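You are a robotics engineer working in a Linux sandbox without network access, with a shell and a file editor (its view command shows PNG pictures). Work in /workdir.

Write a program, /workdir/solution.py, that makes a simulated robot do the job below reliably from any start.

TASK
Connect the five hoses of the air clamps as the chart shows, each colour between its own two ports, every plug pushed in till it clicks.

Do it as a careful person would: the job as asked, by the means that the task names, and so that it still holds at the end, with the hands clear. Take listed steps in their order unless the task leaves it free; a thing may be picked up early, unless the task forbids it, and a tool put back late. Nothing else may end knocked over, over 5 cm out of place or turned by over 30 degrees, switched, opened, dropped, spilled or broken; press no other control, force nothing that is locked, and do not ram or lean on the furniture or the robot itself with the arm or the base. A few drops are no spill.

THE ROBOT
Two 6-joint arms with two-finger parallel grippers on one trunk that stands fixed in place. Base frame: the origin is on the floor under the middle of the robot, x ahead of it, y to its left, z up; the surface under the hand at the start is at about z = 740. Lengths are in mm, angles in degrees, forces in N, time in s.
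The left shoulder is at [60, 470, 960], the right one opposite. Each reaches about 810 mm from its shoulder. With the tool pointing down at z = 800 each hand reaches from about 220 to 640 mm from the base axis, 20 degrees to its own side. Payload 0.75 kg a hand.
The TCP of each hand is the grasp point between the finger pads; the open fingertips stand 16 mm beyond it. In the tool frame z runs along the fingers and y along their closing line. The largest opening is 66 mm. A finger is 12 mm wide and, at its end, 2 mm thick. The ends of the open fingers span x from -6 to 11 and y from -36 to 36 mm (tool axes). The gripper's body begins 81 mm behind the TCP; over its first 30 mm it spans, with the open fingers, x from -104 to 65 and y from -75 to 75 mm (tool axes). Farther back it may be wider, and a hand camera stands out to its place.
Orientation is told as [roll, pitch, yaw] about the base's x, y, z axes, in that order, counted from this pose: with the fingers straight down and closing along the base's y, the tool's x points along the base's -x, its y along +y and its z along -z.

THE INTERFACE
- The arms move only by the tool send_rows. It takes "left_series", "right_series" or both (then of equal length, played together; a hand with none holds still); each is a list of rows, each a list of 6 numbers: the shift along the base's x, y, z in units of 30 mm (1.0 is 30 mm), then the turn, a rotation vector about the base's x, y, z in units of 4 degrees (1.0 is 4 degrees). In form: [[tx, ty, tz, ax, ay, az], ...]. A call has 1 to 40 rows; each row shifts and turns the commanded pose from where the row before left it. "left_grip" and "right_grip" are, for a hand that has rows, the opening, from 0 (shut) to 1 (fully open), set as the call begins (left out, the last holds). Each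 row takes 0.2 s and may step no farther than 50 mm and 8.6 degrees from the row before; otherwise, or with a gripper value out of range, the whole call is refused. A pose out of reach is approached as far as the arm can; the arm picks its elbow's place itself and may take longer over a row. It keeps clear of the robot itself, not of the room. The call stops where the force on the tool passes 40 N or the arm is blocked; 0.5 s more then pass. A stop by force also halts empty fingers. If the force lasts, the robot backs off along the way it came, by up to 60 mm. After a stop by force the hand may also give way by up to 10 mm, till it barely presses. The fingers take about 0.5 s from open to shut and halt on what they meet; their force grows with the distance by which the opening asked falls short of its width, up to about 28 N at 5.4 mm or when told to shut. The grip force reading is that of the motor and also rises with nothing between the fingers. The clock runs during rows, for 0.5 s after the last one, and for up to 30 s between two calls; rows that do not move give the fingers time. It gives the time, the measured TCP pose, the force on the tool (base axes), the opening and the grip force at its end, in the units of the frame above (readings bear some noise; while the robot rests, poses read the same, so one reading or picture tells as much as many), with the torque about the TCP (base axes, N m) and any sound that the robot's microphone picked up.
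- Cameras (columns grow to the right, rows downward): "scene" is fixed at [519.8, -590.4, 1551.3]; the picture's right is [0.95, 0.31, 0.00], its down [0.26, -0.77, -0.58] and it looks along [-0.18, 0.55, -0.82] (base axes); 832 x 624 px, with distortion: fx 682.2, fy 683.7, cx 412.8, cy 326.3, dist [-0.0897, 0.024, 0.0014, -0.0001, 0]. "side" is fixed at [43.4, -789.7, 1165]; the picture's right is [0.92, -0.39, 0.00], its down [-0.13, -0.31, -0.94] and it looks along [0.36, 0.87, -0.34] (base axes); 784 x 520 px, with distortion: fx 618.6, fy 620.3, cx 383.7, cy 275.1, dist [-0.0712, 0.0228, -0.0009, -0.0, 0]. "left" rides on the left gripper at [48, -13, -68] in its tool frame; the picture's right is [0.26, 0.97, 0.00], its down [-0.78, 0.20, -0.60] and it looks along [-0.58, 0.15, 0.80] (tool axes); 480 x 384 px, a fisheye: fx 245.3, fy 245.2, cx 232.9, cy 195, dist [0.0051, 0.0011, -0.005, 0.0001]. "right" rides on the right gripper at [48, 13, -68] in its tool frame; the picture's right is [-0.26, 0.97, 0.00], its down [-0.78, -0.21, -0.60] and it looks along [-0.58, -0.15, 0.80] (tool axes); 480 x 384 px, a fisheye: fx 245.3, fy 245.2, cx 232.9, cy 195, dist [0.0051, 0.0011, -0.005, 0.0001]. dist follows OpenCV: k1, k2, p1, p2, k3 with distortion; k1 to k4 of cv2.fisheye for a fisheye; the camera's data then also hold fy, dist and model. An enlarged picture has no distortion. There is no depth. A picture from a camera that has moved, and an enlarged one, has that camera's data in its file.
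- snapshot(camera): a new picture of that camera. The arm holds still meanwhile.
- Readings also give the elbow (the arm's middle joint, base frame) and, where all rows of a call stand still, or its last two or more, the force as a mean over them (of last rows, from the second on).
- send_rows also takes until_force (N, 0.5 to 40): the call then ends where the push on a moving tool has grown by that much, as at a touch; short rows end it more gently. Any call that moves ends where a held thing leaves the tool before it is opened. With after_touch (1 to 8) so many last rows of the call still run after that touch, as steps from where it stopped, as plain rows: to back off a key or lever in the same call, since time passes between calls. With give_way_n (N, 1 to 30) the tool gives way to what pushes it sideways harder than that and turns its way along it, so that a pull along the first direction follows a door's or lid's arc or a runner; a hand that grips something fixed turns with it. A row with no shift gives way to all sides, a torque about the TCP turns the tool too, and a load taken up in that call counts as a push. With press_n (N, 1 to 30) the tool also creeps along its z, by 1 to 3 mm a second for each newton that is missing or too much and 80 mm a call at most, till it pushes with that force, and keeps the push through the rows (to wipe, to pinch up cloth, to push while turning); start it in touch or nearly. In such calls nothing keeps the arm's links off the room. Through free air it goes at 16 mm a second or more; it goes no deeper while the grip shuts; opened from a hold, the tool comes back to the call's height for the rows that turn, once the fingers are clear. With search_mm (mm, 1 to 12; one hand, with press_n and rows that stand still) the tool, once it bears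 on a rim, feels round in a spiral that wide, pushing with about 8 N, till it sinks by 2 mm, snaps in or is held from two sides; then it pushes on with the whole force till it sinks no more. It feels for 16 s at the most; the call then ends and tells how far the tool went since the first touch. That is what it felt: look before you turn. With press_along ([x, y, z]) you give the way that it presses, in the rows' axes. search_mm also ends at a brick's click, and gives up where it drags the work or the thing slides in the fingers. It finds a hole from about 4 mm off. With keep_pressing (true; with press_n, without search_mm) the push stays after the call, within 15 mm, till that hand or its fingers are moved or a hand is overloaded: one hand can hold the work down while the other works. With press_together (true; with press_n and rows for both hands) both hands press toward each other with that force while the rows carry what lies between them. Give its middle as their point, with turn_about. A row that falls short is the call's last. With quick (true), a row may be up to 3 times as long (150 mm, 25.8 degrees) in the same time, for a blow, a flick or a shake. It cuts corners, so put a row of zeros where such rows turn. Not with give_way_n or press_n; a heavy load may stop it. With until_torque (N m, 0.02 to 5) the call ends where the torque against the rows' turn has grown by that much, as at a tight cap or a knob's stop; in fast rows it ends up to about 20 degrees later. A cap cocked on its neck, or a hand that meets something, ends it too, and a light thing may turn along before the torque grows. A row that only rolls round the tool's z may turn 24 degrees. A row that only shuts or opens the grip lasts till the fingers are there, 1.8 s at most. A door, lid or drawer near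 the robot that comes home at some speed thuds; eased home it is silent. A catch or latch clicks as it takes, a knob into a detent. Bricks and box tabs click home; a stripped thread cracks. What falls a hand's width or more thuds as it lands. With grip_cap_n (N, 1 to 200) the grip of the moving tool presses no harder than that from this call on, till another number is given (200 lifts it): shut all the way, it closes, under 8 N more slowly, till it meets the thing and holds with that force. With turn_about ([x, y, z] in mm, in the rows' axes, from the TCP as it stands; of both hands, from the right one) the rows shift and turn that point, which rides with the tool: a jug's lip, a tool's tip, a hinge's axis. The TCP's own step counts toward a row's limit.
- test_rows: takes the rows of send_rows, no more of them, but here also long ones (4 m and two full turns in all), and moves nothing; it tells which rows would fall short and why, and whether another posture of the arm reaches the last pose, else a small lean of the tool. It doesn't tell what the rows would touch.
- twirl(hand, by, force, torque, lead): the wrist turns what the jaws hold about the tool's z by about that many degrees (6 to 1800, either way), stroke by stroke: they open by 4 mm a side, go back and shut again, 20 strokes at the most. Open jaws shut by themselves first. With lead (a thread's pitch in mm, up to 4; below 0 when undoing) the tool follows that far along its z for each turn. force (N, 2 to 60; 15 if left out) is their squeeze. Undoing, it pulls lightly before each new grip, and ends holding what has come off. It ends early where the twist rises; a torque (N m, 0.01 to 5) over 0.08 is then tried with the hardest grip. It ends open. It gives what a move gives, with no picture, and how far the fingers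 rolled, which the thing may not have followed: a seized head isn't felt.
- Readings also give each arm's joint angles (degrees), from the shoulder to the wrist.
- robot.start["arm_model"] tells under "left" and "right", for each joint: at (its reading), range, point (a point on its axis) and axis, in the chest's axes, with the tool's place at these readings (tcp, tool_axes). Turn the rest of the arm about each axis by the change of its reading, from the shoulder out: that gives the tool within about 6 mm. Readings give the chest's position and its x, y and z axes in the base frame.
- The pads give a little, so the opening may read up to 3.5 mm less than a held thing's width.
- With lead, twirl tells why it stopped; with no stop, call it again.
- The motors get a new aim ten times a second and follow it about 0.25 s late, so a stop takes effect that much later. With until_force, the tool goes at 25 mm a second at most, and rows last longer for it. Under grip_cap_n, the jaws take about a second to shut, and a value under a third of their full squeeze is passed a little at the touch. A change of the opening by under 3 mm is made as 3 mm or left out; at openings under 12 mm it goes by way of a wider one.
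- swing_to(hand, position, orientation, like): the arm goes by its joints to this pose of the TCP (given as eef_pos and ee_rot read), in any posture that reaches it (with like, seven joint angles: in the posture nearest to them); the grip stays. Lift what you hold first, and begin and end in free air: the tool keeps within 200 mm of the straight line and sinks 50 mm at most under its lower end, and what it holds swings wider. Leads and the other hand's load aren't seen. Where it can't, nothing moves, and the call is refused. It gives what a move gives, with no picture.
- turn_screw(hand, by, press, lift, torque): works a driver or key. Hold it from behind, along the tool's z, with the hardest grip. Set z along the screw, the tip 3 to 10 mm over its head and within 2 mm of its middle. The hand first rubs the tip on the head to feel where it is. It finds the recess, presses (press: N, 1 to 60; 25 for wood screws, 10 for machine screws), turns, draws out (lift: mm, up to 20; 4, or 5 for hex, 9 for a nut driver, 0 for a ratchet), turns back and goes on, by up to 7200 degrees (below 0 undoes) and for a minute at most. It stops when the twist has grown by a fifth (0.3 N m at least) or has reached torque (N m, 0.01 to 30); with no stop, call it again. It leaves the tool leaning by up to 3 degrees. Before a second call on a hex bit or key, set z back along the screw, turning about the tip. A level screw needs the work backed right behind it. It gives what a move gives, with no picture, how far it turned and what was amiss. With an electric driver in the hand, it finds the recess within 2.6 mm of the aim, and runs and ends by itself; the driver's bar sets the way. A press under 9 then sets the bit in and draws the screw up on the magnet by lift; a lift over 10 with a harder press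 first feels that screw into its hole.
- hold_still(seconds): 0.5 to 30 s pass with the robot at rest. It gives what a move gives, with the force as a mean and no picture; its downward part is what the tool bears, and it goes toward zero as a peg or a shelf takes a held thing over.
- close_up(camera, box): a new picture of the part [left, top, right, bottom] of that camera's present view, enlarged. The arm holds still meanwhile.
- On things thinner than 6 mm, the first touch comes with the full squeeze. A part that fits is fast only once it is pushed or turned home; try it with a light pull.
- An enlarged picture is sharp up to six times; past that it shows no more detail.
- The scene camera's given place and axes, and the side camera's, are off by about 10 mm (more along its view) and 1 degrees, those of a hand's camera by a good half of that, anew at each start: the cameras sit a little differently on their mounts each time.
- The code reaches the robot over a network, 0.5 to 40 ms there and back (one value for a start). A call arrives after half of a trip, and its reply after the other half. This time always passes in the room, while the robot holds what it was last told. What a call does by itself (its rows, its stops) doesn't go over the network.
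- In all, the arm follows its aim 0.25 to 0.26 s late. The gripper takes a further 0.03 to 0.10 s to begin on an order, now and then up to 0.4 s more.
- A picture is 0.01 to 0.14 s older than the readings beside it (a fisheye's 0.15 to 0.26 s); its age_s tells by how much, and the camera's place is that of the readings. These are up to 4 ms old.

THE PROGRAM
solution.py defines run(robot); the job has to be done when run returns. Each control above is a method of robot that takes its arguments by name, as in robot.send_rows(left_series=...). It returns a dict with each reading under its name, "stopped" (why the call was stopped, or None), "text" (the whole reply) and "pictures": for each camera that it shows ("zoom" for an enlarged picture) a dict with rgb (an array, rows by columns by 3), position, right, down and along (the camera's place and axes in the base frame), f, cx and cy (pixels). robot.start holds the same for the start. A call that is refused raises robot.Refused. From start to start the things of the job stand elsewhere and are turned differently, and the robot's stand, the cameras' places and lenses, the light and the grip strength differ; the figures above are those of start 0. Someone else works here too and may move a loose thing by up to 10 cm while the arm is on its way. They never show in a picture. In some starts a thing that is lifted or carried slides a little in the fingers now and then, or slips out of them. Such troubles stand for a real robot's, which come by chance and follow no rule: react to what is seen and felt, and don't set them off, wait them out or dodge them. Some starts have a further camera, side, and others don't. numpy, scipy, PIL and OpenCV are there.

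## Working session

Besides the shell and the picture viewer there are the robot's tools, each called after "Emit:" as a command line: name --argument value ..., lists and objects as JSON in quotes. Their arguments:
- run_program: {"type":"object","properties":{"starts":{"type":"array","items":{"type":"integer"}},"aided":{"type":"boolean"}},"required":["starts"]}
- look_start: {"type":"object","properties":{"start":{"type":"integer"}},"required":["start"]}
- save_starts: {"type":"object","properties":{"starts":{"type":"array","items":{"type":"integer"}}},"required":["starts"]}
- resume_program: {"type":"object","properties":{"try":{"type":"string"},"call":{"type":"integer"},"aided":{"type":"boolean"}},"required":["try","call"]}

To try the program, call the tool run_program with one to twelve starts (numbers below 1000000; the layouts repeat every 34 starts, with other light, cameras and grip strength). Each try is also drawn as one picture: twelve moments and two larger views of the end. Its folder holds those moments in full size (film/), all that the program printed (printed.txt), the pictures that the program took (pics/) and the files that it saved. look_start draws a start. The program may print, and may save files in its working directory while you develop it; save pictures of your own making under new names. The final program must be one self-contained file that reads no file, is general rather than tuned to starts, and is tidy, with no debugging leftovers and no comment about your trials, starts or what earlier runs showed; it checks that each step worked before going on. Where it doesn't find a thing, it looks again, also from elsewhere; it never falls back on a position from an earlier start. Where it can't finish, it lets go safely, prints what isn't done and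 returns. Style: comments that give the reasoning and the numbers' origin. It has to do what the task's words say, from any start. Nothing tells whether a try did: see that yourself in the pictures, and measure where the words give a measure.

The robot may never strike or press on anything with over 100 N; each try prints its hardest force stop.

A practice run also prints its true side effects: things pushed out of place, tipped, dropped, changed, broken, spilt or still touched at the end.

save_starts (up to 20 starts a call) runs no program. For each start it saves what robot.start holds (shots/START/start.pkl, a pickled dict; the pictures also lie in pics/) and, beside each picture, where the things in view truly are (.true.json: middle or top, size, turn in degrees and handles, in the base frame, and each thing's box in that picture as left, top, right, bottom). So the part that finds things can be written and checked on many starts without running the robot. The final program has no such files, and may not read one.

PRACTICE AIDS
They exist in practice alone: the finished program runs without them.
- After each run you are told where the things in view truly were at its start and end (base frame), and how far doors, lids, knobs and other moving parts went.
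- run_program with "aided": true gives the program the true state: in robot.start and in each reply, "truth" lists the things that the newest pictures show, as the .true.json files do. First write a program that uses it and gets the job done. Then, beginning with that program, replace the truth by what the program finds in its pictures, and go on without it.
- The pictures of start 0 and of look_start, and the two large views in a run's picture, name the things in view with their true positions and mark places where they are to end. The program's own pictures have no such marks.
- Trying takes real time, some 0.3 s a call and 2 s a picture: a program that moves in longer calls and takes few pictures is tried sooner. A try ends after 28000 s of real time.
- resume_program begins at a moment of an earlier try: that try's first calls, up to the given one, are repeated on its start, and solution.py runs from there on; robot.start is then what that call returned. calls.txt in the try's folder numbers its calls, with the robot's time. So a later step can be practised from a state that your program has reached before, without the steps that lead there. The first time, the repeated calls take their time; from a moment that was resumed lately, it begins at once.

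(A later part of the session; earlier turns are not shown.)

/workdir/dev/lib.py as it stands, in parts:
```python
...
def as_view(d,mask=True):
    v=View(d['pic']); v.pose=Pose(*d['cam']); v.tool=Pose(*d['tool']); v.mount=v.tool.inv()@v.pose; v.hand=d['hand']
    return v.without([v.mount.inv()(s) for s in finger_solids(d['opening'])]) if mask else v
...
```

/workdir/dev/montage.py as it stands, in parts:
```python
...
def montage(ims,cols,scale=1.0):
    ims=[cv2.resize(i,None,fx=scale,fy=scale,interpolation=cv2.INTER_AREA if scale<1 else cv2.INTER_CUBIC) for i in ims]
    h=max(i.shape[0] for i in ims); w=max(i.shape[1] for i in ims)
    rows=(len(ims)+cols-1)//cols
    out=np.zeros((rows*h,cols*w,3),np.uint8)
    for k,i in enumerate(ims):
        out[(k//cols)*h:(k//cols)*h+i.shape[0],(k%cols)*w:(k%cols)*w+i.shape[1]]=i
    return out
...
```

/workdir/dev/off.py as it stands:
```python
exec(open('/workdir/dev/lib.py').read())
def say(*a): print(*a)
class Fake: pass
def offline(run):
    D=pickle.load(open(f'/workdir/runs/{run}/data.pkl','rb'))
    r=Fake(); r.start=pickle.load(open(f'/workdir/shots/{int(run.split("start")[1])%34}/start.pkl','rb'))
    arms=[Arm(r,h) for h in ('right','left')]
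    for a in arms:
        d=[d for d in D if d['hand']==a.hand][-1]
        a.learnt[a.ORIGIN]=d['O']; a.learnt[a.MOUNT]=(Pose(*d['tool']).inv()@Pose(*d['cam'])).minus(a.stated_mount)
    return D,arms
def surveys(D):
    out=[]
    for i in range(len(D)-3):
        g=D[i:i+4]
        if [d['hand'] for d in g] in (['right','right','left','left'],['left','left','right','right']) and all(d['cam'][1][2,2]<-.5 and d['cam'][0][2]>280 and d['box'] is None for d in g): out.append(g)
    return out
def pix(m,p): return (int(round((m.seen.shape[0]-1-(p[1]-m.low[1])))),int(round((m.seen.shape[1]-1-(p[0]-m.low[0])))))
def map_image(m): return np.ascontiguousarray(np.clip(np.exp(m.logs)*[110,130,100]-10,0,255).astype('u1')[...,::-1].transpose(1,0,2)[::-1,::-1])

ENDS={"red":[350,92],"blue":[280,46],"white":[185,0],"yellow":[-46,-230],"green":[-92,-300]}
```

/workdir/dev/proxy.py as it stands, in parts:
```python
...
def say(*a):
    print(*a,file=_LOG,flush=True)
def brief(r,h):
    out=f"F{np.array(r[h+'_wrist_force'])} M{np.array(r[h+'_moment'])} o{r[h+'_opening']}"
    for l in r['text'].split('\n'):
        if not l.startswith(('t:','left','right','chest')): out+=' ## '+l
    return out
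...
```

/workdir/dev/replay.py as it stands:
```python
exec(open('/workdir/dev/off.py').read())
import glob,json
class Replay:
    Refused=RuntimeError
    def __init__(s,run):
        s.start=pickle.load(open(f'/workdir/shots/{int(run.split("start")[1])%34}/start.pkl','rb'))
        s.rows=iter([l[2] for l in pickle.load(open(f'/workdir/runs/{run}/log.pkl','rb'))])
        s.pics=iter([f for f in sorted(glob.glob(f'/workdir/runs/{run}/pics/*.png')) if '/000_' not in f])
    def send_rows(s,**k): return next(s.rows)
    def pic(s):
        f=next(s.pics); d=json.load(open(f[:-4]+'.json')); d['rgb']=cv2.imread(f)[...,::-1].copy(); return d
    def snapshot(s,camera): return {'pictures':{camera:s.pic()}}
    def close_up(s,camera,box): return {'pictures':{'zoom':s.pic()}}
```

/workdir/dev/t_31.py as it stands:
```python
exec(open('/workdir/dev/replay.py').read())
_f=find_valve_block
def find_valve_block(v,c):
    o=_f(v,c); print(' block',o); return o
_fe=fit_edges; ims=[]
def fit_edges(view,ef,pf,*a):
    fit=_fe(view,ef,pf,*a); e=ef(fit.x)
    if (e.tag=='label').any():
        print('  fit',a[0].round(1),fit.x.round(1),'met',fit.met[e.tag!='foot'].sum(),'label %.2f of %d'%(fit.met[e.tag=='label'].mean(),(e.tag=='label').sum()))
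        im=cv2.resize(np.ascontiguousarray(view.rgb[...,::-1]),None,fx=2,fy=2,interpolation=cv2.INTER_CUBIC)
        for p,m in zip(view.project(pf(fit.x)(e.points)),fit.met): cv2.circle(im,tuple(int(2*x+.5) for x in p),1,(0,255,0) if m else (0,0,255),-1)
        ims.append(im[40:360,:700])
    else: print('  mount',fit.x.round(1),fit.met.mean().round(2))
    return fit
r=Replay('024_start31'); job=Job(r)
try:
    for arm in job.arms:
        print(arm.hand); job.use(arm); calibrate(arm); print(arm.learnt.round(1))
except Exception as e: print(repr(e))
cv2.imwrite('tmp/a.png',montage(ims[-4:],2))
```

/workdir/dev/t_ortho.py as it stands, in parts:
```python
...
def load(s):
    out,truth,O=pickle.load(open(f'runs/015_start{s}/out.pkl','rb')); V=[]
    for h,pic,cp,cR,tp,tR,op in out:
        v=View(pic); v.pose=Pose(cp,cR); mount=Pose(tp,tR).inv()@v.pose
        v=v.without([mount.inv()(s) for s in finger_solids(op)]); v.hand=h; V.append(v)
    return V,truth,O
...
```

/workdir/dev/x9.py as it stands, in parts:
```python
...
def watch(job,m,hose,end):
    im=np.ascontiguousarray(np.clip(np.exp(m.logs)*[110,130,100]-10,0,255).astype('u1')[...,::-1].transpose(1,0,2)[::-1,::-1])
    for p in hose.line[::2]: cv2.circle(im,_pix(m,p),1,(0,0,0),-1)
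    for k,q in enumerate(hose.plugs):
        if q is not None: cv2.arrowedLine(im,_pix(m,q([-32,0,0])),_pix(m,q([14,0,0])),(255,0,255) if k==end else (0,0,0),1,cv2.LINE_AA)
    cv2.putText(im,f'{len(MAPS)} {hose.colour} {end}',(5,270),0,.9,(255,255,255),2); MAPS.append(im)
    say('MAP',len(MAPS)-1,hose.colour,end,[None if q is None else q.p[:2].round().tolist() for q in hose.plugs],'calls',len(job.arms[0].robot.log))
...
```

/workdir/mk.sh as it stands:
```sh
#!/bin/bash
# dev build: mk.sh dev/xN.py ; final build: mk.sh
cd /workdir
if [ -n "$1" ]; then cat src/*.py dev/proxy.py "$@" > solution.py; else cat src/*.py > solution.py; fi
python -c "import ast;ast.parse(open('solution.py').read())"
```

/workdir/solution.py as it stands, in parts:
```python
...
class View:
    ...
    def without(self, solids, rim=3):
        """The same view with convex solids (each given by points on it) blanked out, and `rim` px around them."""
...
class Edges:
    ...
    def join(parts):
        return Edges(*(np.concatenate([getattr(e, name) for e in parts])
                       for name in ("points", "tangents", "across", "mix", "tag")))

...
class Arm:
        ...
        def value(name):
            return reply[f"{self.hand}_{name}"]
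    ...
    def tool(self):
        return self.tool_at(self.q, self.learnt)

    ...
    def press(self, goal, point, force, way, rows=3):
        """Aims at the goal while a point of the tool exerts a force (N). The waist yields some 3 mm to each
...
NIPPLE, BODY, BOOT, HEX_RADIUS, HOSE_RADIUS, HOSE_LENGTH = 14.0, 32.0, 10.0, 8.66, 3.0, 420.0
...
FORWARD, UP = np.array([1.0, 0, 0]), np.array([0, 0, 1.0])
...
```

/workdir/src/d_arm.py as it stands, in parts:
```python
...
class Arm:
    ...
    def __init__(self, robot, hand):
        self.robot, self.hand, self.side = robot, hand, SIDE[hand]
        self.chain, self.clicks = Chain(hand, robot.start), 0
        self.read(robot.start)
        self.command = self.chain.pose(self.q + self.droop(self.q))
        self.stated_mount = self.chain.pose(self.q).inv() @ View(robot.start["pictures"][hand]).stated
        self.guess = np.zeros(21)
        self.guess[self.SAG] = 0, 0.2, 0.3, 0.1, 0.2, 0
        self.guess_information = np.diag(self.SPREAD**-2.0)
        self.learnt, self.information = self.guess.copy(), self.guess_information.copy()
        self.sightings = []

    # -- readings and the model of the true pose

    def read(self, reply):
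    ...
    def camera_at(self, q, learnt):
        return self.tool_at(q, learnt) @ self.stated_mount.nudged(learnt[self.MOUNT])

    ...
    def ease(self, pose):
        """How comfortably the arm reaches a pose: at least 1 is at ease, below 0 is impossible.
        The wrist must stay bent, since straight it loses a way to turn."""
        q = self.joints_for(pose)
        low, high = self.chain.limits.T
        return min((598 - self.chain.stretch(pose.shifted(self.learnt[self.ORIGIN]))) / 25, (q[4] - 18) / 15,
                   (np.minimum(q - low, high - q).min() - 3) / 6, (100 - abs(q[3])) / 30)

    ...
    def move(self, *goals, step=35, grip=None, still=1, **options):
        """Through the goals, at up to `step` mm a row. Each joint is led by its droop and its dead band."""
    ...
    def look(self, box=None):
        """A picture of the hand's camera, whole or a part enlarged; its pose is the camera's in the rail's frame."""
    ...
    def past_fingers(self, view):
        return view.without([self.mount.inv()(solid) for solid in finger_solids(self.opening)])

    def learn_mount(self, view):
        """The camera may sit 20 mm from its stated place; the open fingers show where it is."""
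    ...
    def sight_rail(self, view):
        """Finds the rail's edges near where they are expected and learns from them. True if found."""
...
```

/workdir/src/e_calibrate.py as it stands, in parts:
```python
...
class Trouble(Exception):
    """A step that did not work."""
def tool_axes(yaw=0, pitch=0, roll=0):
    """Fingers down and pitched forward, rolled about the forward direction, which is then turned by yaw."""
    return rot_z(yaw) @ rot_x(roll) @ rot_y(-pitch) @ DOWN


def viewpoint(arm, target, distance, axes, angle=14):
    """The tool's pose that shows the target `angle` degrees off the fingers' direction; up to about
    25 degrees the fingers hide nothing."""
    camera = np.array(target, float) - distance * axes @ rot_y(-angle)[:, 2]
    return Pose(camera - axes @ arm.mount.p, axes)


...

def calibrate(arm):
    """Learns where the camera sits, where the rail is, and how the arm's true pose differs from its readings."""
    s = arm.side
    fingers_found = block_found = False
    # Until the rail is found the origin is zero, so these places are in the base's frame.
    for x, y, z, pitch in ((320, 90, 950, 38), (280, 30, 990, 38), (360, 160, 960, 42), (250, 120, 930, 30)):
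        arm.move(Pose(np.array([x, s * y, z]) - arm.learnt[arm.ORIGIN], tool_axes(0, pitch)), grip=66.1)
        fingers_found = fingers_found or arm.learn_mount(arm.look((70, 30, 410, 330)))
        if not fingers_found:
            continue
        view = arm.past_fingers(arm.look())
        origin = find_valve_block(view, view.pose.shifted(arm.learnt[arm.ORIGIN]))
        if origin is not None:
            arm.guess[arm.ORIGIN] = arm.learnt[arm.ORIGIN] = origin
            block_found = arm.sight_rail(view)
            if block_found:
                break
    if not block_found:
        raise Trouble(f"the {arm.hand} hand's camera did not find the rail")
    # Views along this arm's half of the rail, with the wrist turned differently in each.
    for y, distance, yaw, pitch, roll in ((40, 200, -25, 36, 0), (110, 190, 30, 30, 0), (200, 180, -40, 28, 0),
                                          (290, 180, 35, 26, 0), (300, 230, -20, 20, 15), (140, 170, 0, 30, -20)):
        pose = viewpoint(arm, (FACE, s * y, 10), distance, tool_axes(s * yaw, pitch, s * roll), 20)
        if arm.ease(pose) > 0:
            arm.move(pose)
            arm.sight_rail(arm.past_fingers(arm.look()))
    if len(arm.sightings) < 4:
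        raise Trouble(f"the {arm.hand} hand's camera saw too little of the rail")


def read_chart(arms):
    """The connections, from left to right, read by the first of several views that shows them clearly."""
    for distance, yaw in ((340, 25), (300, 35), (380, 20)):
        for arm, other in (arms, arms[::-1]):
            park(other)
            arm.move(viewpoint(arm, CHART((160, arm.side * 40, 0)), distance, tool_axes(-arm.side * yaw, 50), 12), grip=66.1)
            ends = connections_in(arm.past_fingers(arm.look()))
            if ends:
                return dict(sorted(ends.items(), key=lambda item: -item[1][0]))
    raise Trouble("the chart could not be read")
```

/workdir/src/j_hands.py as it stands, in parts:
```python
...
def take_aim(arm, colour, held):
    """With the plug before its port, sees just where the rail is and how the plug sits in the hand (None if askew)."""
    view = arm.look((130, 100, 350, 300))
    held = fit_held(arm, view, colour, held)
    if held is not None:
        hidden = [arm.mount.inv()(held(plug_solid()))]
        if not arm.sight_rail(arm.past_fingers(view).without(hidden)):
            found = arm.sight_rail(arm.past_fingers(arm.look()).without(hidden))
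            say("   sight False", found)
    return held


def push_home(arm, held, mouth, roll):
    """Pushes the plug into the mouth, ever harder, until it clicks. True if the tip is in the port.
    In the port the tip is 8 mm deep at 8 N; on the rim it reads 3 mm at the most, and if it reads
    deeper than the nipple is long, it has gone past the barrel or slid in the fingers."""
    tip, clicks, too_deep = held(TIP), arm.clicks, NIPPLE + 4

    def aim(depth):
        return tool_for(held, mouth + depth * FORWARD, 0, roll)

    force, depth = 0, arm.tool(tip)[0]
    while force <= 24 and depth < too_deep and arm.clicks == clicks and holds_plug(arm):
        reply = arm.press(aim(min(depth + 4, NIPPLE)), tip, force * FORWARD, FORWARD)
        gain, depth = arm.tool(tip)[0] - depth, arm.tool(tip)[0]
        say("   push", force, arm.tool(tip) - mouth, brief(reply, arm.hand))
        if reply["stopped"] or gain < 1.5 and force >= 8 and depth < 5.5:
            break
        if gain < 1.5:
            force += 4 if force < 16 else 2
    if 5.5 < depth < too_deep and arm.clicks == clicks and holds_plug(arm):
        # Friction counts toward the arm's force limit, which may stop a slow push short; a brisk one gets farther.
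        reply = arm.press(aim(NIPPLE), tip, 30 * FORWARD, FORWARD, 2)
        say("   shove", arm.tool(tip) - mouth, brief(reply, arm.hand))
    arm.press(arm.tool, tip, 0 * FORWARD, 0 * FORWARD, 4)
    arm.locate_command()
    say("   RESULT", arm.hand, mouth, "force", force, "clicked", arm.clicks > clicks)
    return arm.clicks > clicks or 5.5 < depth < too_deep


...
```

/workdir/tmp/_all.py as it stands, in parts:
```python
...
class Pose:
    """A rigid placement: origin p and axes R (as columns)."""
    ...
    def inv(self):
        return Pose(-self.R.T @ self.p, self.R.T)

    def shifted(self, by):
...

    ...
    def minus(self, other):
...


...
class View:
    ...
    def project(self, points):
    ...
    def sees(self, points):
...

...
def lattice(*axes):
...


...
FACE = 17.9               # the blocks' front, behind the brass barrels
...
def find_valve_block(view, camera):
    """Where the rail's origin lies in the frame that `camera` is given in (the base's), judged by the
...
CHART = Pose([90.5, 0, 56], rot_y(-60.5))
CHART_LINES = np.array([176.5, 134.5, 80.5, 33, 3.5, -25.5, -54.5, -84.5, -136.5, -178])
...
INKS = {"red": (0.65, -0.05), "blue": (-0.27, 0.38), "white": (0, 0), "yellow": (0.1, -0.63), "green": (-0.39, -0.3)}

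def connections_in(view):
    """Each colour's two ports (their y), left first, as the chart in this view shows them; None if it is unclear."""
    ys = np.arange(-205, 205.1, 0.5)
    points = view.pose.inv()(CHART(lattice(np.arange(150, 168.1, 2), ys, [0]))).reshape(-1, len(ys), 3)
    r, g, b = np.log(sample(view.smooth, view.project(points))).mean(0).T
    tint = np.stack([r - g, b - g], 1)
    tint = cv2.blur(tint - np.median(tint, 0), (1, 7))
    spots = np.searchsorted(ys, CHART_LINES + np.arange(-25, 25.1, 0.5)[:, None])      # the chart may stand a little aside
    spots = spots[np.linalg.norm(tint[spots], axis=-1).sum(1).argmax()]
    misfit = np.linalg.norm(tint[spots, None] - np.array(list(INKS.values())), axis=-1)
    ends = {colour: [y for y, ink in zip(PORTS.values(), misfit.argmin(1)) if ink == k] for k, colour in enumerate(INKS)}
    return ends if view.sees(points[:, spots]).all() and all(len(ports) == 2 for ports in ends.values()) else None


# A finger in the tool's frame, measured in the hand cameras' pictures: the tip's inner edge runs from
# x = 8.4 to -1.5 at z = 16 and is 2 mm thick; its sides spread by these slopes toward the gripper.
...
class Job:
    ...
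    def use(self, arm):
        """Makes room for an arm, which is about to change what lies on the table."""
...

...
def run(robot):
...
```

View /workdir/tmp/a.png

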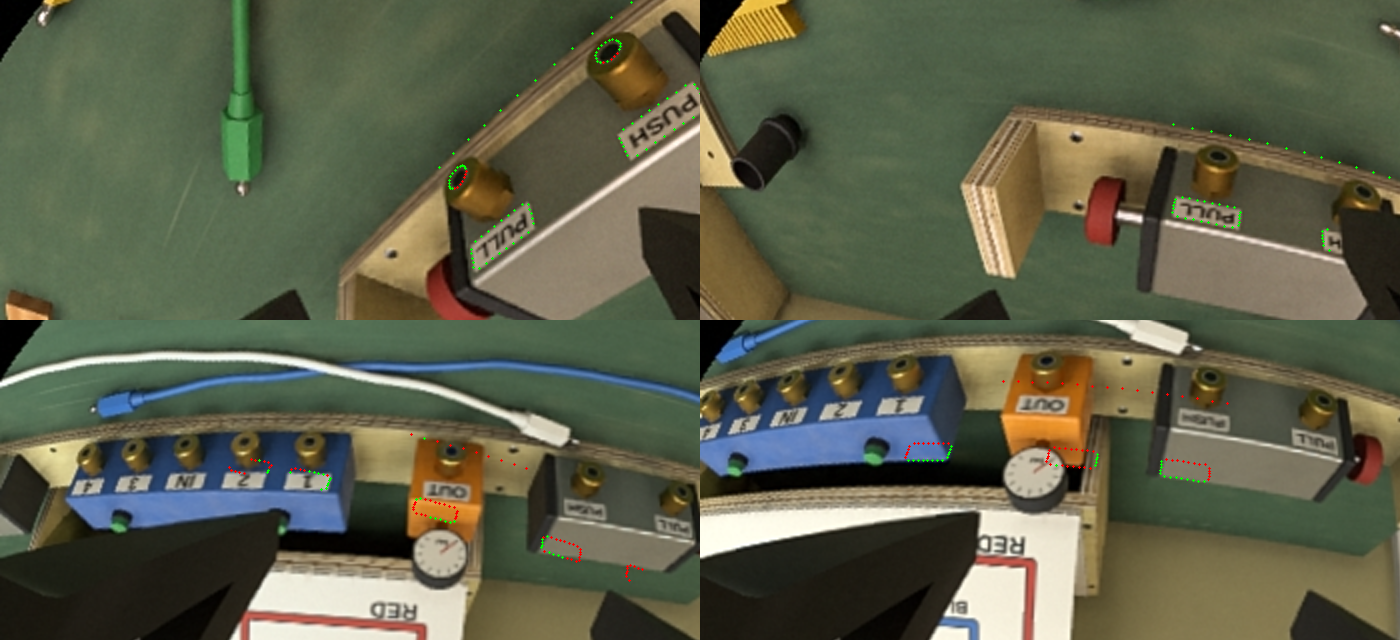

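```bash
cd /workdir && python - <<'E'
s=open('src/e_calibrate.py').read()
old=s[s.index("def calibrate(arm)"):s.index("def read_chart")]
new='''def study_rail(arm):
    """Learns from one more picture of the rail. Until its edges have been found once, the blue
    valve block gives its rough place. False if not even that is known."""
    view = arm.past_fingers(arm.look())
    if not arm.sightings:
        origin = find_valve_block(view, view.pose.shifted(arm.learnt[arm.ORIGIN]))
        if origin is None:
            return False
        arm.guess[arm.ORIGIN] = arm.learnt[arm.ORIGIN] = origin
    arm.sight_rail(view)
    return True


def calibrate(arm):
    """Learns where the camera sits, where the rail is, and how the arm's true pose differs from its readings."""
    s, fingers_found = arm.side, False
    # Places in the base's frame, well above everything on the table, from which to look ahead for the rail.
    for x, y, z, tilt in ((320, 90, 950, 38), (280, 30, 990, 38), (340, 0, 960, 42), (360, 160, 960, 42), (250, 120, 930, 34)):
        arm.forget_sightings()
        arm.move(Pose(np.array([x, s * y, z]) - arm.learnt[arm.ORIGIN], tool_axes(0, tilt)), grip=66.1)
        fingers_found = fingers_found or arm.learn_mount(arm.look((70, 30, 410, 330)))
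        if not (fingers_found and study_rail(arm)):
            continue
        # Close views along this arm's half of the rail, with the wrist turned differently in each.
        for along, distance, yaw, pitch, roll in ((40, 200, -25, 36, 0), (110, 190, 30, 30, 0), (200, 180, -40, 28, 0),
                                                  (290, 180, 35, 26, 0), (300, 230, -20, 20, 15), (140, 170, 0, 30, -20)):
            pose = viewpoint(arm, (FACE, s * along, 10), distance, tool_axes(s * yaw, pitch, s * roll), 20)
            if arm.ease(pose) > 0:
                arm.move(pose)
                study_rail(arm)
                if not arm.sightings:
                    break
        if len(arm.sightings) >= 4:
            return
    raise Trouble(f"the {arm.hand} hand's camera did not find the rail")


'''
open('src/e_calibrate.py','w').write(s.replace(old,new))
s=open('src/d_arm.py').read()
s=s.replace('''        self.learnt, self.information = self.guess.copy(), self.guess_information.copy()
        self.sightings = []

''','''        self.forget_sightings()

    def forget_sightings(self):
        self.learnt, self.information = self.guess.copy(), self.guess_information.copy()
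        self.sightings = []

''')
open('src/d_arm.py','w').write(s)
E
./mk.sh; cat > dev/t_cal2.py <<'E'
exec(open('/workdir/dev/replay.py').read())
from multiprocessing import Pool
def one(run):
    r=Replay(run); job=Job(r); out=[]
    for arm in job.arms:
        V=[]; look=arm.look
        def lk(box=None):
            v=look(box)
            if not box: V.append(v)
            return v
        arm.look=lk; job.use(arm); calibrate(arm); n=len(arm.sightings); good=arm.learnt.copy()
        arm.forget_sightings(); arm.q=V[1].q; v=V[1]; v.pose=arm.camera_at(v.q,arm.learnt); arm.look=lambda box=None:v
        study_rail(arm); e=arm.camera_at(v.q,arm.learnt).minus(arm.camera_at(v.q,good))
        out.append((n,len(V),len(arm.sightings),round(float(np.linalg.norm(e[:3])),1))); arm.learnt=good; arm.q=V[-1].q
    return run.split('start')[1],out
cv2.setNumThreads(1)
with Pool(6) as p: R=p.map(one,[r[5:] for r in sorted(glob.glob('runs/02[23]_start*')+glob.glob('runs/019_start*'))])
A=np.array([o for _,out in R for o in out]); print(len(A),'sightings',np.bincount(A[:,0].astype(int)),'missed',(A[:,1]-A[:,0]).sum(),'close ok',A[:,2].sum(),'err',np.percentile(A[:,3],[50,90,100])); print([(s,o) for s,o in R if min(x[2] for x in o)==0 or max(x[3] for x in o)>4])
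r=Replay('024_start31'); job=Job(r)
for arm in job.arms:
    for O in ((453,65),(453,-85),(553,65),(553,-85),(580,-115),(580,95)):
        arm.learnt[arm.ORIGIN]=(*O,780); s=arm.side
        print(arm.hand[0],O,[round(float(arm.ease(viewpoint(arm,(FACE,s*a,10),d,tool_axes(s*y,p,s*ro),20))),1) for a,d,y,p,ro in ((40, 200, -25, 36, 0), (110, 190, 30, 30, 0), (200, 180, -40, 28, 0),(290, 180, 35, 26, 0), (300, 230, -20, 20, 15), (140, 170, 0, 30, -20))])
E
OMP_NUM_THREADS=1 OPENBLAS_NUM_THREADS=1 python dev/t_cal2.py 2>&1 | tail -18
```

```text
60 sightings [ 0  0  0  0  0  3 51  6] missed 6.0 close ok 57.0 err [ 0.8   1.51 79.5 ]
[('12', [(6, 6, 1, 0.6), (7, 9, 0, 76.9)]), ('17', [(6, 6, 1, 0.9), (6, 8, 0, 79.5)]), ('24', [(6, 8, 0, 75.4), (6, 6, 1, 1.2)]), ('29', [(5, 5, 1, 6.4), (6, 6, 1, 0.9)])]
r (453, 65) [1.1, 1.1, 0.4, 2.3, 2.1, 0.0]
r (453, -85) [-0.0, 2.2, 0.4, 1.7, 1.4, -0.9]
r (553, 65) [1.3, -0.9, 1.1, 2.4, 2.3, 0.3]
r (553, -85) [0.1, 2.2, 1.0, 2.0, 1.5, -0.3]
r (580, -115) [0.1, 2.2, 1.2, 1.9, 1.5, -0.1]
r (580, 95) [1.4, -2.5, 1.4, 2.0, 2.5, 0.7]
l (453, 65) [0.1, 2.2, 0.4, 1.9, 1.5, -0.8]
l (453, -85) [1.2, 0.5, 0.5, 2.3, 2.3, 0.1]
l (553, 65) [0.2, 2.3, 1.0, 2.1, 1.6, -0.3]
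l (553, -85) [1.4, -1.5, 1.1, 2.4, 2.4, 0.4]
l (580, -115) [0.9, -3.1, 1.5, 1.5, 2.5, 0.9]
l (580, 95) [0.2, 2.3, 1.2, 2.0, 1.5, -0.1]
```

```bash
cd /workdir && cat > dev/t_cal3.py <<'E'
exec(open('/workdir/dev/replay.py').read())
r=Replay('024_start31'); job=Job(r); arm=job.arms[1]; s=1
for v in ((40,200,-25,36,0),(40,200,-25,32,0),(40,200,-20,30,0),(50,200,-10,28,0),(140,170,0,30,-20),(140,170,0,24,-15),(140,170,10,24,-15)):
    out=[]
    for O in ((430,90),(453,65),(453,-85),(503,15),(553,65),(553,-85),(580,-115),(580,95)):
        arm.learnt[arm.ORIGIN]=(*O,780); a,d,y,p,ro=v
        out.append(round(float(arm.ease(viewpoint(arm,(FACE,s*a,10),d,tool_axes(s*y,p,s*ro),20))),1))
    print(v,out)
E
python dev/t_cal3.py
```

```text
(40, 200, -25, 36, 0) [0.0, 0.1, 1.2, 0.5, 0.2, 1.4, 0.9, 0.2]
(40, 200, -25, 32, 0) [0.3, 0.5, 1.6, 0.9, 0.7, 1.8, 0.2, 0.7]
(40, 200, -20, 30, 0) [0.7, 0.9, 2.0, 1.3, 1.1, 1.1, -0.5, 1.0]
(50, 200, -10, 28, 0) [1.2, 1.4, 2.5, 1.8, 1.6, 0.4, -1.1, 1.5]
(140, 170, 0, 30, -20) [-1.0, -0.8, 0.1, -0.4, -0.3, 0.4, 0.9, -0.1]
(140, 170, 0, 24, -15) [-0.1, 0.1, 0.9, 0.5, 0.6, 1.4, 1.8, 0.8]
(140, 170, 10, 24, -15) [0.1, 0.3, 1.3, 0.7, 0.7, 1.7, 1.5, 0.7]
```

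```bash
cd /workdir && sed -i 's/((40, 200, -25, 36, 0), (110/((40, 200, -25, 32, 0), (110/; s/(140, 170, 0, 30, -20)):/(140, 170, 10, 24, -15)):/' src/e_calibrate.py && python - <<'E'
s=open('src/j_hands.py').read()
s=s.replace('''            found = arm.sight_rail(arm.past_fingers(arm.look()).without(hidden))
            say("   sight False", found)
''','''            arm.sight_rail(arm.past_fingers(arm.look()).without(hidden))
            say("   sight False", "False")
''')
s=s.replace('''        reply = arm.press(aim(NIPPLE), tip, 30 * FORWARD, FORWARD, 2)
        say("   shove", arm.tool(tip) - mouth, brief(reply, arm.hand))''','''        arm.press(aim(NIPPLE), tip, 30 * FORWARD, FORWARD, 2)
        say("   shove", arm.tool(tip) - mouth, brief(arm.robot.last, arm.hand))''')
open('src/j_hands.py','w').write(s)
open('dev/strip.py','w').write('''import ast,sys
src=sys.stdin.read(); drop=set()
for n in ast.walk(ast.parse(src)):
    if isinstance(n,ast.Expr) and isinstance(n.value,ast.Call) and getattr(n.value.func,'id','') in ('say','watch'): drop|=set(range(n.lineno,n.end_lineno+1))
sys.stdout.write(''.join(l for k,l in enumerate(src.splitlines(True),1) if k not in drop))
''')
open('mk.sh','w').write('''#!/bin/bash
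# dev build: mk.sh dev/xN.py ; final build (logging stripped): mk.sh
cd /workdir
if [ -n "$1" ]; then cat src/*.py dev/proxy.py "$@" > solution.py; else cat src/*.py | python dev/strip.py > solution.py; fi
python -c "import ast;ast.parse(open('solution.py').read())"
''')
E
./mk.sh && grep -c "say(\|watch(\|brief(" solution.py; head -5 dev/lib.py | cut -c1-150; ./mk.sh dev/x9.py
```

```text
0
import sys,pickle,glob,os
sys.path.insert(0,'/workdir/dev')
from montage import montage
src=''.join(open(f).read() for f in sorted(glob.glob('/workdir/src/*.py')))
open('/workdir/tmp/_all.py','w').write(src)
```

Emit:
run_program --starts '[31,65,116,1017,2034,3053]'

```text
start 31: the program ran to its end; ended at 758 s after 515 calls; force stops 1, the hardest at 40 N; side effects: none; picture: runs/025_start31/film.png
truly, at the start (base frame, mm): green air hose middle [355.0, -219.0, 747.0]; green hose plug middle [308.0, 11.0, 747.0], turned -171.0 degrees; green hose plug middle [435.0, -440.0, 747.0], turned 24.0 degrees; red air hose middle [303.0, -48.0, 744.0]; red hose plug middle [279.0, 187.0, 747.0], turned 67.0 degrees; red hose plug middle [317.0, -283.0, 747.0], turned 40.0 degrees; yellow air hose middle [365.0, -157.0, 744.0]; yellow hose plug middle [389.0, 78.0, 747.0], turned 141.0 degrees; yellow hose plug middle [336.0, -391.0, 747.0], turned 117.0 degrees; blue air hose middle [463.0, 82.0, 744.0]; blue hose plug middle [441.0, 317.0, 747.0], turned 13.0 degrees; blue hose plug middle [488.0, -153.0, 747.0], turned 88.0 degrees; white air hose middle [457.0, -66.0, 746.0]; white hose plug middle [504.0, 164.0, 748.0], turned -106.0 degrees; white hose plug middle [435.0, -301.0, 747.0], turned 32.0 degrees; hose chart middle [693.0, -85.0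, 963.0], turned -90.0 degrees
truly, at the end (base frame, mm): green air hose middle [374.0, -281.0, 761.0]; green hose plug middle [490.0, -177.0, 780.0], turned 89.0 degrees; green hose plug middle [489.0, -385.0, 780.0], turned 90.0 degrees; red air hose middle [380.0, 136.0, 766.0]; red hose plug middle [490.0, 265.0, 780.0], turned 87.0 degrees; red hose plug middle [490.0, 7.0, 780.0], turned 93.0 degrees; yellow air hose middle [370.0, -223.0, 764.0]; yellow hose plug middle [490.0, -131.0, 780.0], turned -90.0 degrees; yellow hose plug middle [490.0, -315.0, 780.0], turned -90.0 degrees; blue air hose middle [377.0, 78.0, 759.0]; blue hose plug middle [490.0, 195.0, 780.0], turned -36.0 degrees; blue hose plug middle [490.0, -39.0, 780.0], turned -96.0 degrees; white air hose middle [371.0, 9.0, 761.0]; white hose plug middle [490.0, 100.0, 780.0], turned -75.0 degrees; white hose plug middle [490.0, -85.0, 780.0], turned 67.0 degrees; wooden riser middle [333.0, -690.0, 746.0], turned -87.0 degrees
All five hoses are connected.
maps 18 real 801

start 65: the program ran to its end; ended at 778 s after 538 calls; force stops 1, the hardest at 40 N; side effects: none; picture: runs/025_start65/film.png
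truly, at the start (base frame, mm): green air hose middle [355.0, -219.0, 747.0]; green hose plug middle [308.0, 11.0, 747.0], turned -171.0 degrees; green hose plug middle [435.0, -440.0, 747.0], turned 24.0 degrees; red air hose middle [303.0, -48.0, 744.0]; red hose plug middle [279.0, 187.0, 747.0], turned 67.0 degrees; red hose plug middle [317.0, -283.0, 747.0], turned 40.0 degrees; yellow air hose middle [365.0, -157.0, 744.0]; yellow hose plug middle [389.0, 78.0, 747.0], turned 141.0 degrees; yellow hose plug middle [336.0, -391.0, 747.0], turned 117.0 degrees; blue air hose middle [463.0, 82.0, 744.0]; blue hose plug middle [441.0, 317.0, 747.0], turned 13.0 degrees; blue hose plug middle [488.0, -153.0, 747.0], turned 88.0 degrees; white air hose middle [457.0, -66.0, 746.0]; white hose plug middle [504.0, 164.0, 748.0], turned -106.0 degrees; white hose plug middle [435.0, -301.0, 747.0], turned 32.0 degrees; hose chart middle [693.0, -85.0, 963.0], turned -90.0 degrees
truly, at the end (base frame, mm): green air hose middle [374.0, -280.0, 762.0]; green hose plug middle [490.0, -177.0, 780.0], turned 89.0 degrees; green hose plug middle [490.0, -385.0, 780.0], turned 89.0 degrees; red air hose middle [380.0, 135.0, 767.0]; red hose plug middle [489.0, 265.0, 780.0], turned 85.0 degrees; red hose plug middle [490.0, 7.0, 780.0], turned 91.0 degrees; yellow air hose middle [370.0, -223.0, 762.0]; yellow hose plug middle [490.0, -131.0, 780.0], turned -11.0 degrees; yellow hose plug middle [490.0, -315.0, 780.0], turned -91.0 degrees; blue air hose middle [376.0, 77.0, 765.0]; blue hose plug middle [490.0, 195.0, 780.0], turned -68.0 degrees; blue hose plug middle [490.0, -39.0, 780.0], turned -92.0 degrees; white air hose middle [371.0, 9.0, 762.0]; white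 hose plug middle [490.0, 100.0, 780.0], turned 90.0 degrees; white hose plug middle [490.0, -85.0, 780.0], turned 91.0 degrees; wooden riser middle [335.0, -690.0, 746.0], turned -90.0 degrees
All five hoses are connected.
maps 18 real 809

start 116: the program ran to its end; ended at 1881 s after 1210 calls; force stops 3, the hardest at 40 N; side effects: none; picture: runs/025_start116/film.png
truly, at the start (base frame, mm): green air hose middle [323.0, 61.0, 744.0]; green hose plug middle [297.0, 296.0, 747.0], turned -41.0 degrees; green hose plug middle [348.0, -174.0, 747.0], turned 27.0 degrees; red air hose middle [414.0, 264.0, 744.0]; red hose plug middle [368.0, 494.0, 747.0], turned 13.0 degrees; red hose plug middle [490.0, 41.0, 747.0], turned 41.0 degrees; yellow air hose middle [405.0, -41.0, 744.0]; yellow hose plug middle [378.0, 194.0, 747.0], turned 41.0 degrees; yellow hose plug middle [435.0, -275.0, 747.0], turned 97.0 degrees; blue air hose middle [436.0, 184.0, 747.0]; blue hose plug middle [445.0, 420.0, 747.0], turned 179.0 degrees; blue hose plug middle [436.0, -52.0, 747.0], turned -1.0 degrees; white air hose middle [432.0, 72.0, 748.0]; white hose plug middle [500.0, 298.0, 747.0], turned -164.0 degrees; white hose plug middle [379.0, -158.0, 748.0], turned -99.0 degrees; hose chart middle [693.0, 65.0, 963.0], turned -90.0 degrees
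truly, at the end (base frame, mm): green air hose middle [373.0, -129.0, 763.0]; green hose plug middle [489.0, -27.0, 780.0], turned 91.0 degrees; green hose plug middle [490.0, -235.0, 780.0], turned 93.0 degrees; red air hose middle [387.0, 301.0, 763.0]; red hose plug middle [490.0, 415.0, 780.0], turned -41.0 degrees; red hose plug middle [490.0, 157.0, 779.0], turned -126.0 degrees; yellow air hose middle [389.0, -83.0, 785.0]; yellow hose plug middle [489.0, 19.0, 779.0], turned 90.0 degrees; yellow hose plug middle [490.0, -165.0, 780.0], turned -90.0 degrees; blue air hose middle [376.0, 226.0, 761.0]; blue hose plug middle [489.0, 345.0, 780.0], turned -89.0 degrees; blue hose plug middle [490.0, 111.0, 780.0], turned -91.0 degrees; white air hose middle [390.0, 126.0, 763.0]; white hose plug middle [489.0, 250.0, 780.0], turned 52.0 degrees; white hose plug middle [488.0, 65.0, 780.0], turned -95.0 degrees; wooden riser middle [335.0, -540.0, 746.0], turned -90.0 degrees
Looking again: the hose caught on something.
Looking again: the hose caught on something.
Looking again: the yellow hose cannot be reached.
Looking again: the yellow hose cannot be reached.
Looking again: the yellow hose is not where it was seen.
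Looking again: the yellow hose cannot be reached.
Looking again: the yellow hose cannot be reached.
Looking again: the yellow hose is not where it was seen.
Looking again: the yellow hose cannot be reached.
Looking again: the yellow hose cannot be reached.
Looking again: the hose caught on something.
Looking again: there is no room for the fingers at the green plug.
Looking again: the hose caught on something.
Looking again: the fingers missed the yellow hose.
Looking again: the fingers missed the yellow hose.
Looking again: the hose caught on something.
Looking again: the fingers missed the yellow hose.
Looking again: the fingers missed the yellow hose.
Looking again: the hose caught on something.
Looking again: the hose caught on something.
Looking again: the fingers missed the yellow hose.
Looking again: the fingers missed the yellow hose.
Looking again: the fingers missed the yellow hose.
Looking again: the fingers missed the yellow hose.
Looking again: the fingers missed the yellow hose.
All five hoses are connected.
maps 51 real 2017

start 1017: the program ran to its end; ended at 835 s after 564 calls; force stops 2, the hardest at 40 N; side effects: none; picture: runs/025_start1017/film.png
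truly, at the start (base frame, mm): green air hose middle [355.0, -219.0, 747.0]; green hose plug middle [308.0, 11.0, 747.0], turned -171.0 degrees; green hose plug middle [435.0, -440.0, 747.0], turned 24.0 degrees; red air hose middle [303.0, -48.0, 744.0]; red hose plug middle [279.0, 187.0, 747.0], turned 67.0 degrees; red hose plug middle [317.0, -283.0, 747.0], turned 40.0 degrees; yellow air hose middle [365.0, -157.0, 744.0]; yellow hose plug middle [389.0, 78.0, 747.0], turned 141.0 degrees; yellow hose plug middle [336.0, -391.0, 747.0], turned 117.0 degrees; blue air hose middle [463.0, 82.0, 744.0]; blue hose plug middle [441.0, 317.0, 747.0], turned 13.0 degrees; blue hose plug middle [488.0, -153.0, 747.0], turned 88.0 degrees; white air hose middle [457.0, -66.0, 746.0]; white hose plug middle [504.0, 164.0, 748.0], turned -106.0 degrees; white hose plug middle [435.0, -301.0, 747.0], turned 32.0 degrees; hose chart middle [693.0, -85.0, 963.0], turned -90.0 degrees
truly, at the end (base frame, mm): green air hose middle [374.0, -281.0, 762.0]; green hose plug middle [490.0, -177.0, 780.0], turned 90.0 degrees; green hose plug middle [490.0, -385.0, 780.0], turned 90.0 degrees; red air hose middle [380.0, 136.0, 766.0]; red hose plug middle [490.0, 265.0, 780.0], turned 86.0 degrees; red hose plug middle [490.0, 7.0, 780.0], turned 92.0 degrees; yellow air hose middle [371.0, -224.0, 762.0]; yellow hose plug middle [490.0, -131.0, 780.0], turned -67.0 degrees; yellow hose plug middle [490.0, -315.0, 780.0], turned -104.0 degrees; blue air hose middle [377.0, 77.0, 759.0]; blue hose plug middle [490.0, 195.0, 780.0], turned -53.0 degrees; blue hose plug middle [490.0, -39.0, 780.0], turned -95.0 degrees; white air hose middle [372.0, 9.0, 761.0]; white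 hose plug middle [490.0, 100.0, 780.0], turned 90.0 degrees; white hose plug middle [490.0, -85.0, 780.0], turned 89.0 degrees; wooden riser middle [334.0, -691.0, 746.0], turned -88.0 degrees
Looking again: the yellow plug is not where it was seen.
Looking again: the white plug is not where it was seen.
All five hoses are connected.
maps 20 real 866

start 2034: the program ran to its end; ended at 810 s after 549 calls; force stops 0; side effects: none; picture: runs/025_start2034/film.png
truly, at the start (base frame, mm): green air hose middle [308.0, -181.0, 744.0]; green hose plug middle [249.0, 47.0, 747.0], turned 37.0 degrees; green hose plug middle [390.0, -401.0, 747.0], turned 84.0 degrees; red air hose middle [324.0, 126.0, 746.0]; red hose plug middle [323.0, 361.0, 747.0], turned 10.0 degrees; red hose plug middle [371.0, -103.0, 748.0], turned -69.0 degrees; yellow air hose middle [329.0, -118.0, 746.0]; yellow hose plug middle [330.0, 117.0, 747.0], turned 102.0 degrees; yellow hose plug middle [303.0, -351.0, 748.0], turned -104.0 degrees; blue air hose middle [409.0, 93.0, 744.0]; blue hose plug middle [389.0, 328.0, 747.0], turned 75.0 degrees; blue hose plug middle [429.0, -142.0, 747.0], turned 77.0 degrees; white air hose middle [384.0, -70.0, 744.0]; white hose plug middle [378.0, 166.0, 747.0], turned 56.0 degrees; white hose plug middle [381.0, -306.0, 747.0], turned 26.0 degrees; hose chart middle [642.0, -41.0, 963.0], turned -90.0 degrees
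truly, at the end (base frame, mm): green air hose middle [324.0, -230.0, 760.0]; green hose plug middle [440.0, -127.0, 780.0], turned -2.0 degrees; green hose plug middle [439.0, -335.0, 780.0], turned 85.0 degrees; red air hose middle [330.0, 186.0, 766.0]; red hose plug middle [440.0, 315.0, 780.0], turned 85.0 degrees; red hose plug middle [440.0, 57.0, 780.0], turned 131.0 degrees; yellow air hose middle [320.0, -173.0, 762.0]; yellow hose plug middle [439.0, -81.0, 780.0], turned 0.0 degrees; yellow hose plug middle [439.0, -265.0, 780.0], turned -91.0 degrees; blue air hose middle [327.0, 126.0, 764.0]; blue hose plug middle [440.0, 245.0, 780.0], turned 87.0 degrees; blue hose plug middle [440.0, 11.0, 780.0], turned 90.0 degrees; white air hose middle [321.0, 57.0, 760.0]; white hose plug middle [440.0, 150.0, 779.0], turned -54.0 degrees; white hose plug middle [440.0, -35.0, 780.0], turned -86.0 degrees; wooden riser middle [285.0, -640.0, 746.0], turned -90.0 degrees
Looking again: the red plug did not go in.
All five hoses are connected.
maps 19 real 825

start 3053: the program ran to its end; ended at 100 s after 50 calls; force stops 0; side effects: none; picture: runs/025_start3053/film.png
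truly, at the start (base frame, mm): green air hose middle [305.0, -62.0, 744.0]; green hose plug middle [284.0, 173.0, 747.0], turned -42.0 degrees; green hose plug middle [326.0, -298.0, 747.0], turned 26.0 degrees; red air hose middle [334.0, 63.0, 744.0]; red hose plug middle [333.0, 299.0, 747.0], turned -35.0 degrees; red hose plug middle [335.0, -173.0, 747.0], turned -89.0 degrees; yellow air hose middle [393.0, -76.0, 744.0]; yellow hose plug middle [397.0, 160.0, 747.0], turned 154.0 degrees; yellow hose plug middle [389.0, -312.0, 747.0], turned 153.0 degrees; blue air hose middle [416.0, 93.0, 744.0]; blue hose plug middle [414.0, 329.0, 747.0], turned -48.0 degrees; blue hose plug middle [418.0, -143.0, 747.0], turned -32.0 degrees; white air hose middle [480.0, 80.0, 744.0]; white hose plug middle [481.0, 316.0, 747.0], turned -47.0 degrees; white hose plug middle [480.0, -156.0, 747.0], turned 21.0 degrees; hose chart middle [694.0, -39.0, 963.0], turned -91.0 degrees
truly, at the end (base frame, mm): green air hose middle [305.0, -62.0, 744.0]; green hose plug middle [284.0, 173.0, 747.0], turned -42.0 degrees; green hose plug middle [326.0, -298.0, 747.0], turned 26.0 degrees; red air hose middle [334.0, 63.0, 744.0]; red hose plug middle [333.0, 299.0, 747.0], turned -35.0 degrees; red hose plug middle [335.0, -173.0, 747.0], turned -89.0 degrees; yellow air hose middle [393.0, -76.0, 744.0]; yellow hose plug middle [397.0, 160.0, 747.0], turned 154.0 degrees; yellow hose plug middle [389.0, -312.0, 747.0], turned 153.0 degrees; blue air hose middle [416.0, 93.0, 744.0]; blue hose plug middle [414.0, 329.0, 747.0], turned -48.0 degrees; blue hose plug middle [418.0, -143.0, 747.0], turned -32.0 degrees; white air hose middle [480.0, 80.0, 744.0]; white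 hose plug middle [481.0, 316.0, 747.0], turned -47.0 degrees; white hose plug middle [480.0, -156.0, 747.0], turned 21.0 degrees; wooden riser middle [335.0, -640.0, 746.0], turned -90.0 degrees
Stopped: the chart could not be read.
Not done: no plug is known to be home in left PULL, left PUSH, OUT, valve 1, valve 2, IN, valve 3, valve 4, right PUSH, right PULL.
maps 0 real 70
```

```bash
cd /workdir && cat > dev/t_chart3.py <<'E'
exec(open('/workdir/dev/off.py').read())
src=open('/workdir/tmp/_all.py').read(); f=src[src.index('def connections_in'):src.index('# A finger in the tool')]
exec(f.replace("    ends = {","    print('shift',ys[spots[0]]-CHART_LINES[0],''.join(list(INKS)[k][0] for k in misfit.argmin(1)),view.sees(points[:, spots]).all(0).astype(int),tint[spots].round(2)[[0,1,2,3,4,5,6,7,8,9]].tolist() if SHOW else '')\n    ends = {"))
D=pickle.load(open('runs/025_start3053/data.pkl','rb')); ims=[]
for k,d in enumerate(D[-6:]):
    SHOW=False; v=as_view(d); connections_in(v)
    im=cv2.resize(np.ascontiguousarray(v.rgb[...,::-1]),None,fx=2,fy=2,interpolation=cv2.INTER_CUBIC)
    for p in v.project(v.pose.inv()(CHART(lattice([150,168],CHART_LINES,[0])))): cv2.circle(im,tuple(int(2*x+.5) for x in p),2,(255,0,255),-1)
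    ims.append(im[60:460,150:850])
cv2.imwrite('tmp/a.png',montage(ims[:2],2))
E
python dev/t_chart3.py
```

```text
shift 3.5 wwwygwwwww [1 1 1 1 1 1 1 1 1 1] 
shift -5.5 wwwrbwygyg [1 1 1 1 1 1 1 1 1 1] 
shift 5.0 wwwygwwwww [1 1 1 1 1 1 1 1 1 1] 
shift -5.5 wwwrbwygyg [1 1 1 1 1 1 1 1 1 1] 
shift 3.0 wwwygwwwww [1 1 1 1 1 1 1 1 1 1] 
shift -5.5 wbwrbwygyg [1 1 1 1 1 1 1 1 1 1] 
```

View /workdir/tmp/a.png

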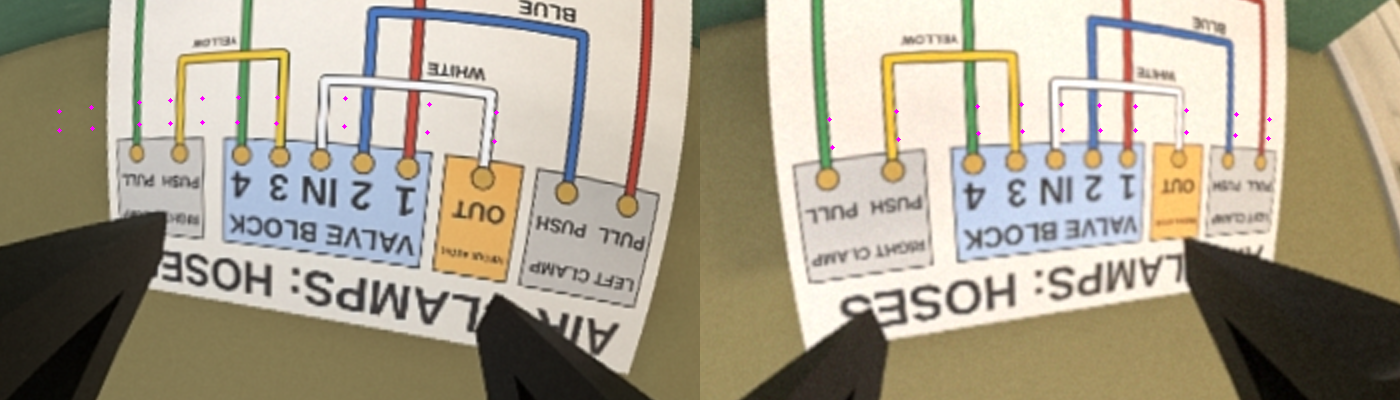

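```bash
cd /workdir && sed -i "s/Replay('024_start31')/Replay(sys.argv[1])/; s/montage(ims\[-4:\],2)/montage(ims[-7:][:4],2)/" dev/t_31.py && python dev/t_31.py 025_start3053 | sed -n '/^left/,$p' | cut -c1-170
```

```text
left
  mount [ 0.9 -1.8  1.7  0.2 -0.2 -0.2] 0.86
 block [ 540. -138.  780.]
  fit [ 23.4  19.7 -12.3  -2.7   0.    1.4] [34.8 -2.7 -3.7 -0.1  2.2  4.4] met 84 label 0.76 of 110
  fit [ 5.7 -6.4 12.2  0.  -0.  -0. ] [ 9.7 -1.5  9.7 -1.   0.3 -0.9] met 146 label 0.68 of 153
  fit [ 2.1  0.6  1.9  0.  -0.  -0. ] [ 0.3  1.7  0.7 -0.3 -0.5 -0.1] met 88 label 0.65 of 78
  fit [ 0.6  0.3  0.7  0.   0.  -0. ] [-0.9  0.2  0.1 -0.3 -0.5  0.1] met 80 label 0.67 of 78
  fit [ 3.8  0.2 -3.9  0.   0.  -0. ] [ 0.   0.7 -1.   0.   0.   0.2] met 30 label 0.58 of 52
  fit [-0.  -1.3  0.9  0.  -0.  -0. ] [ 0.9 -0.7 -1.5  0.1 -0.3  0. ] met 146 label 0.94 of 111
[  -1.9   -0.7    0.1    4.2    1.    -0.9    0.     0.3    0.3    0.3   -0.1    0.     1.2   -2.2    2.1   -0.    -0.4   -0.3  504.3 -128.4  780.5]
```

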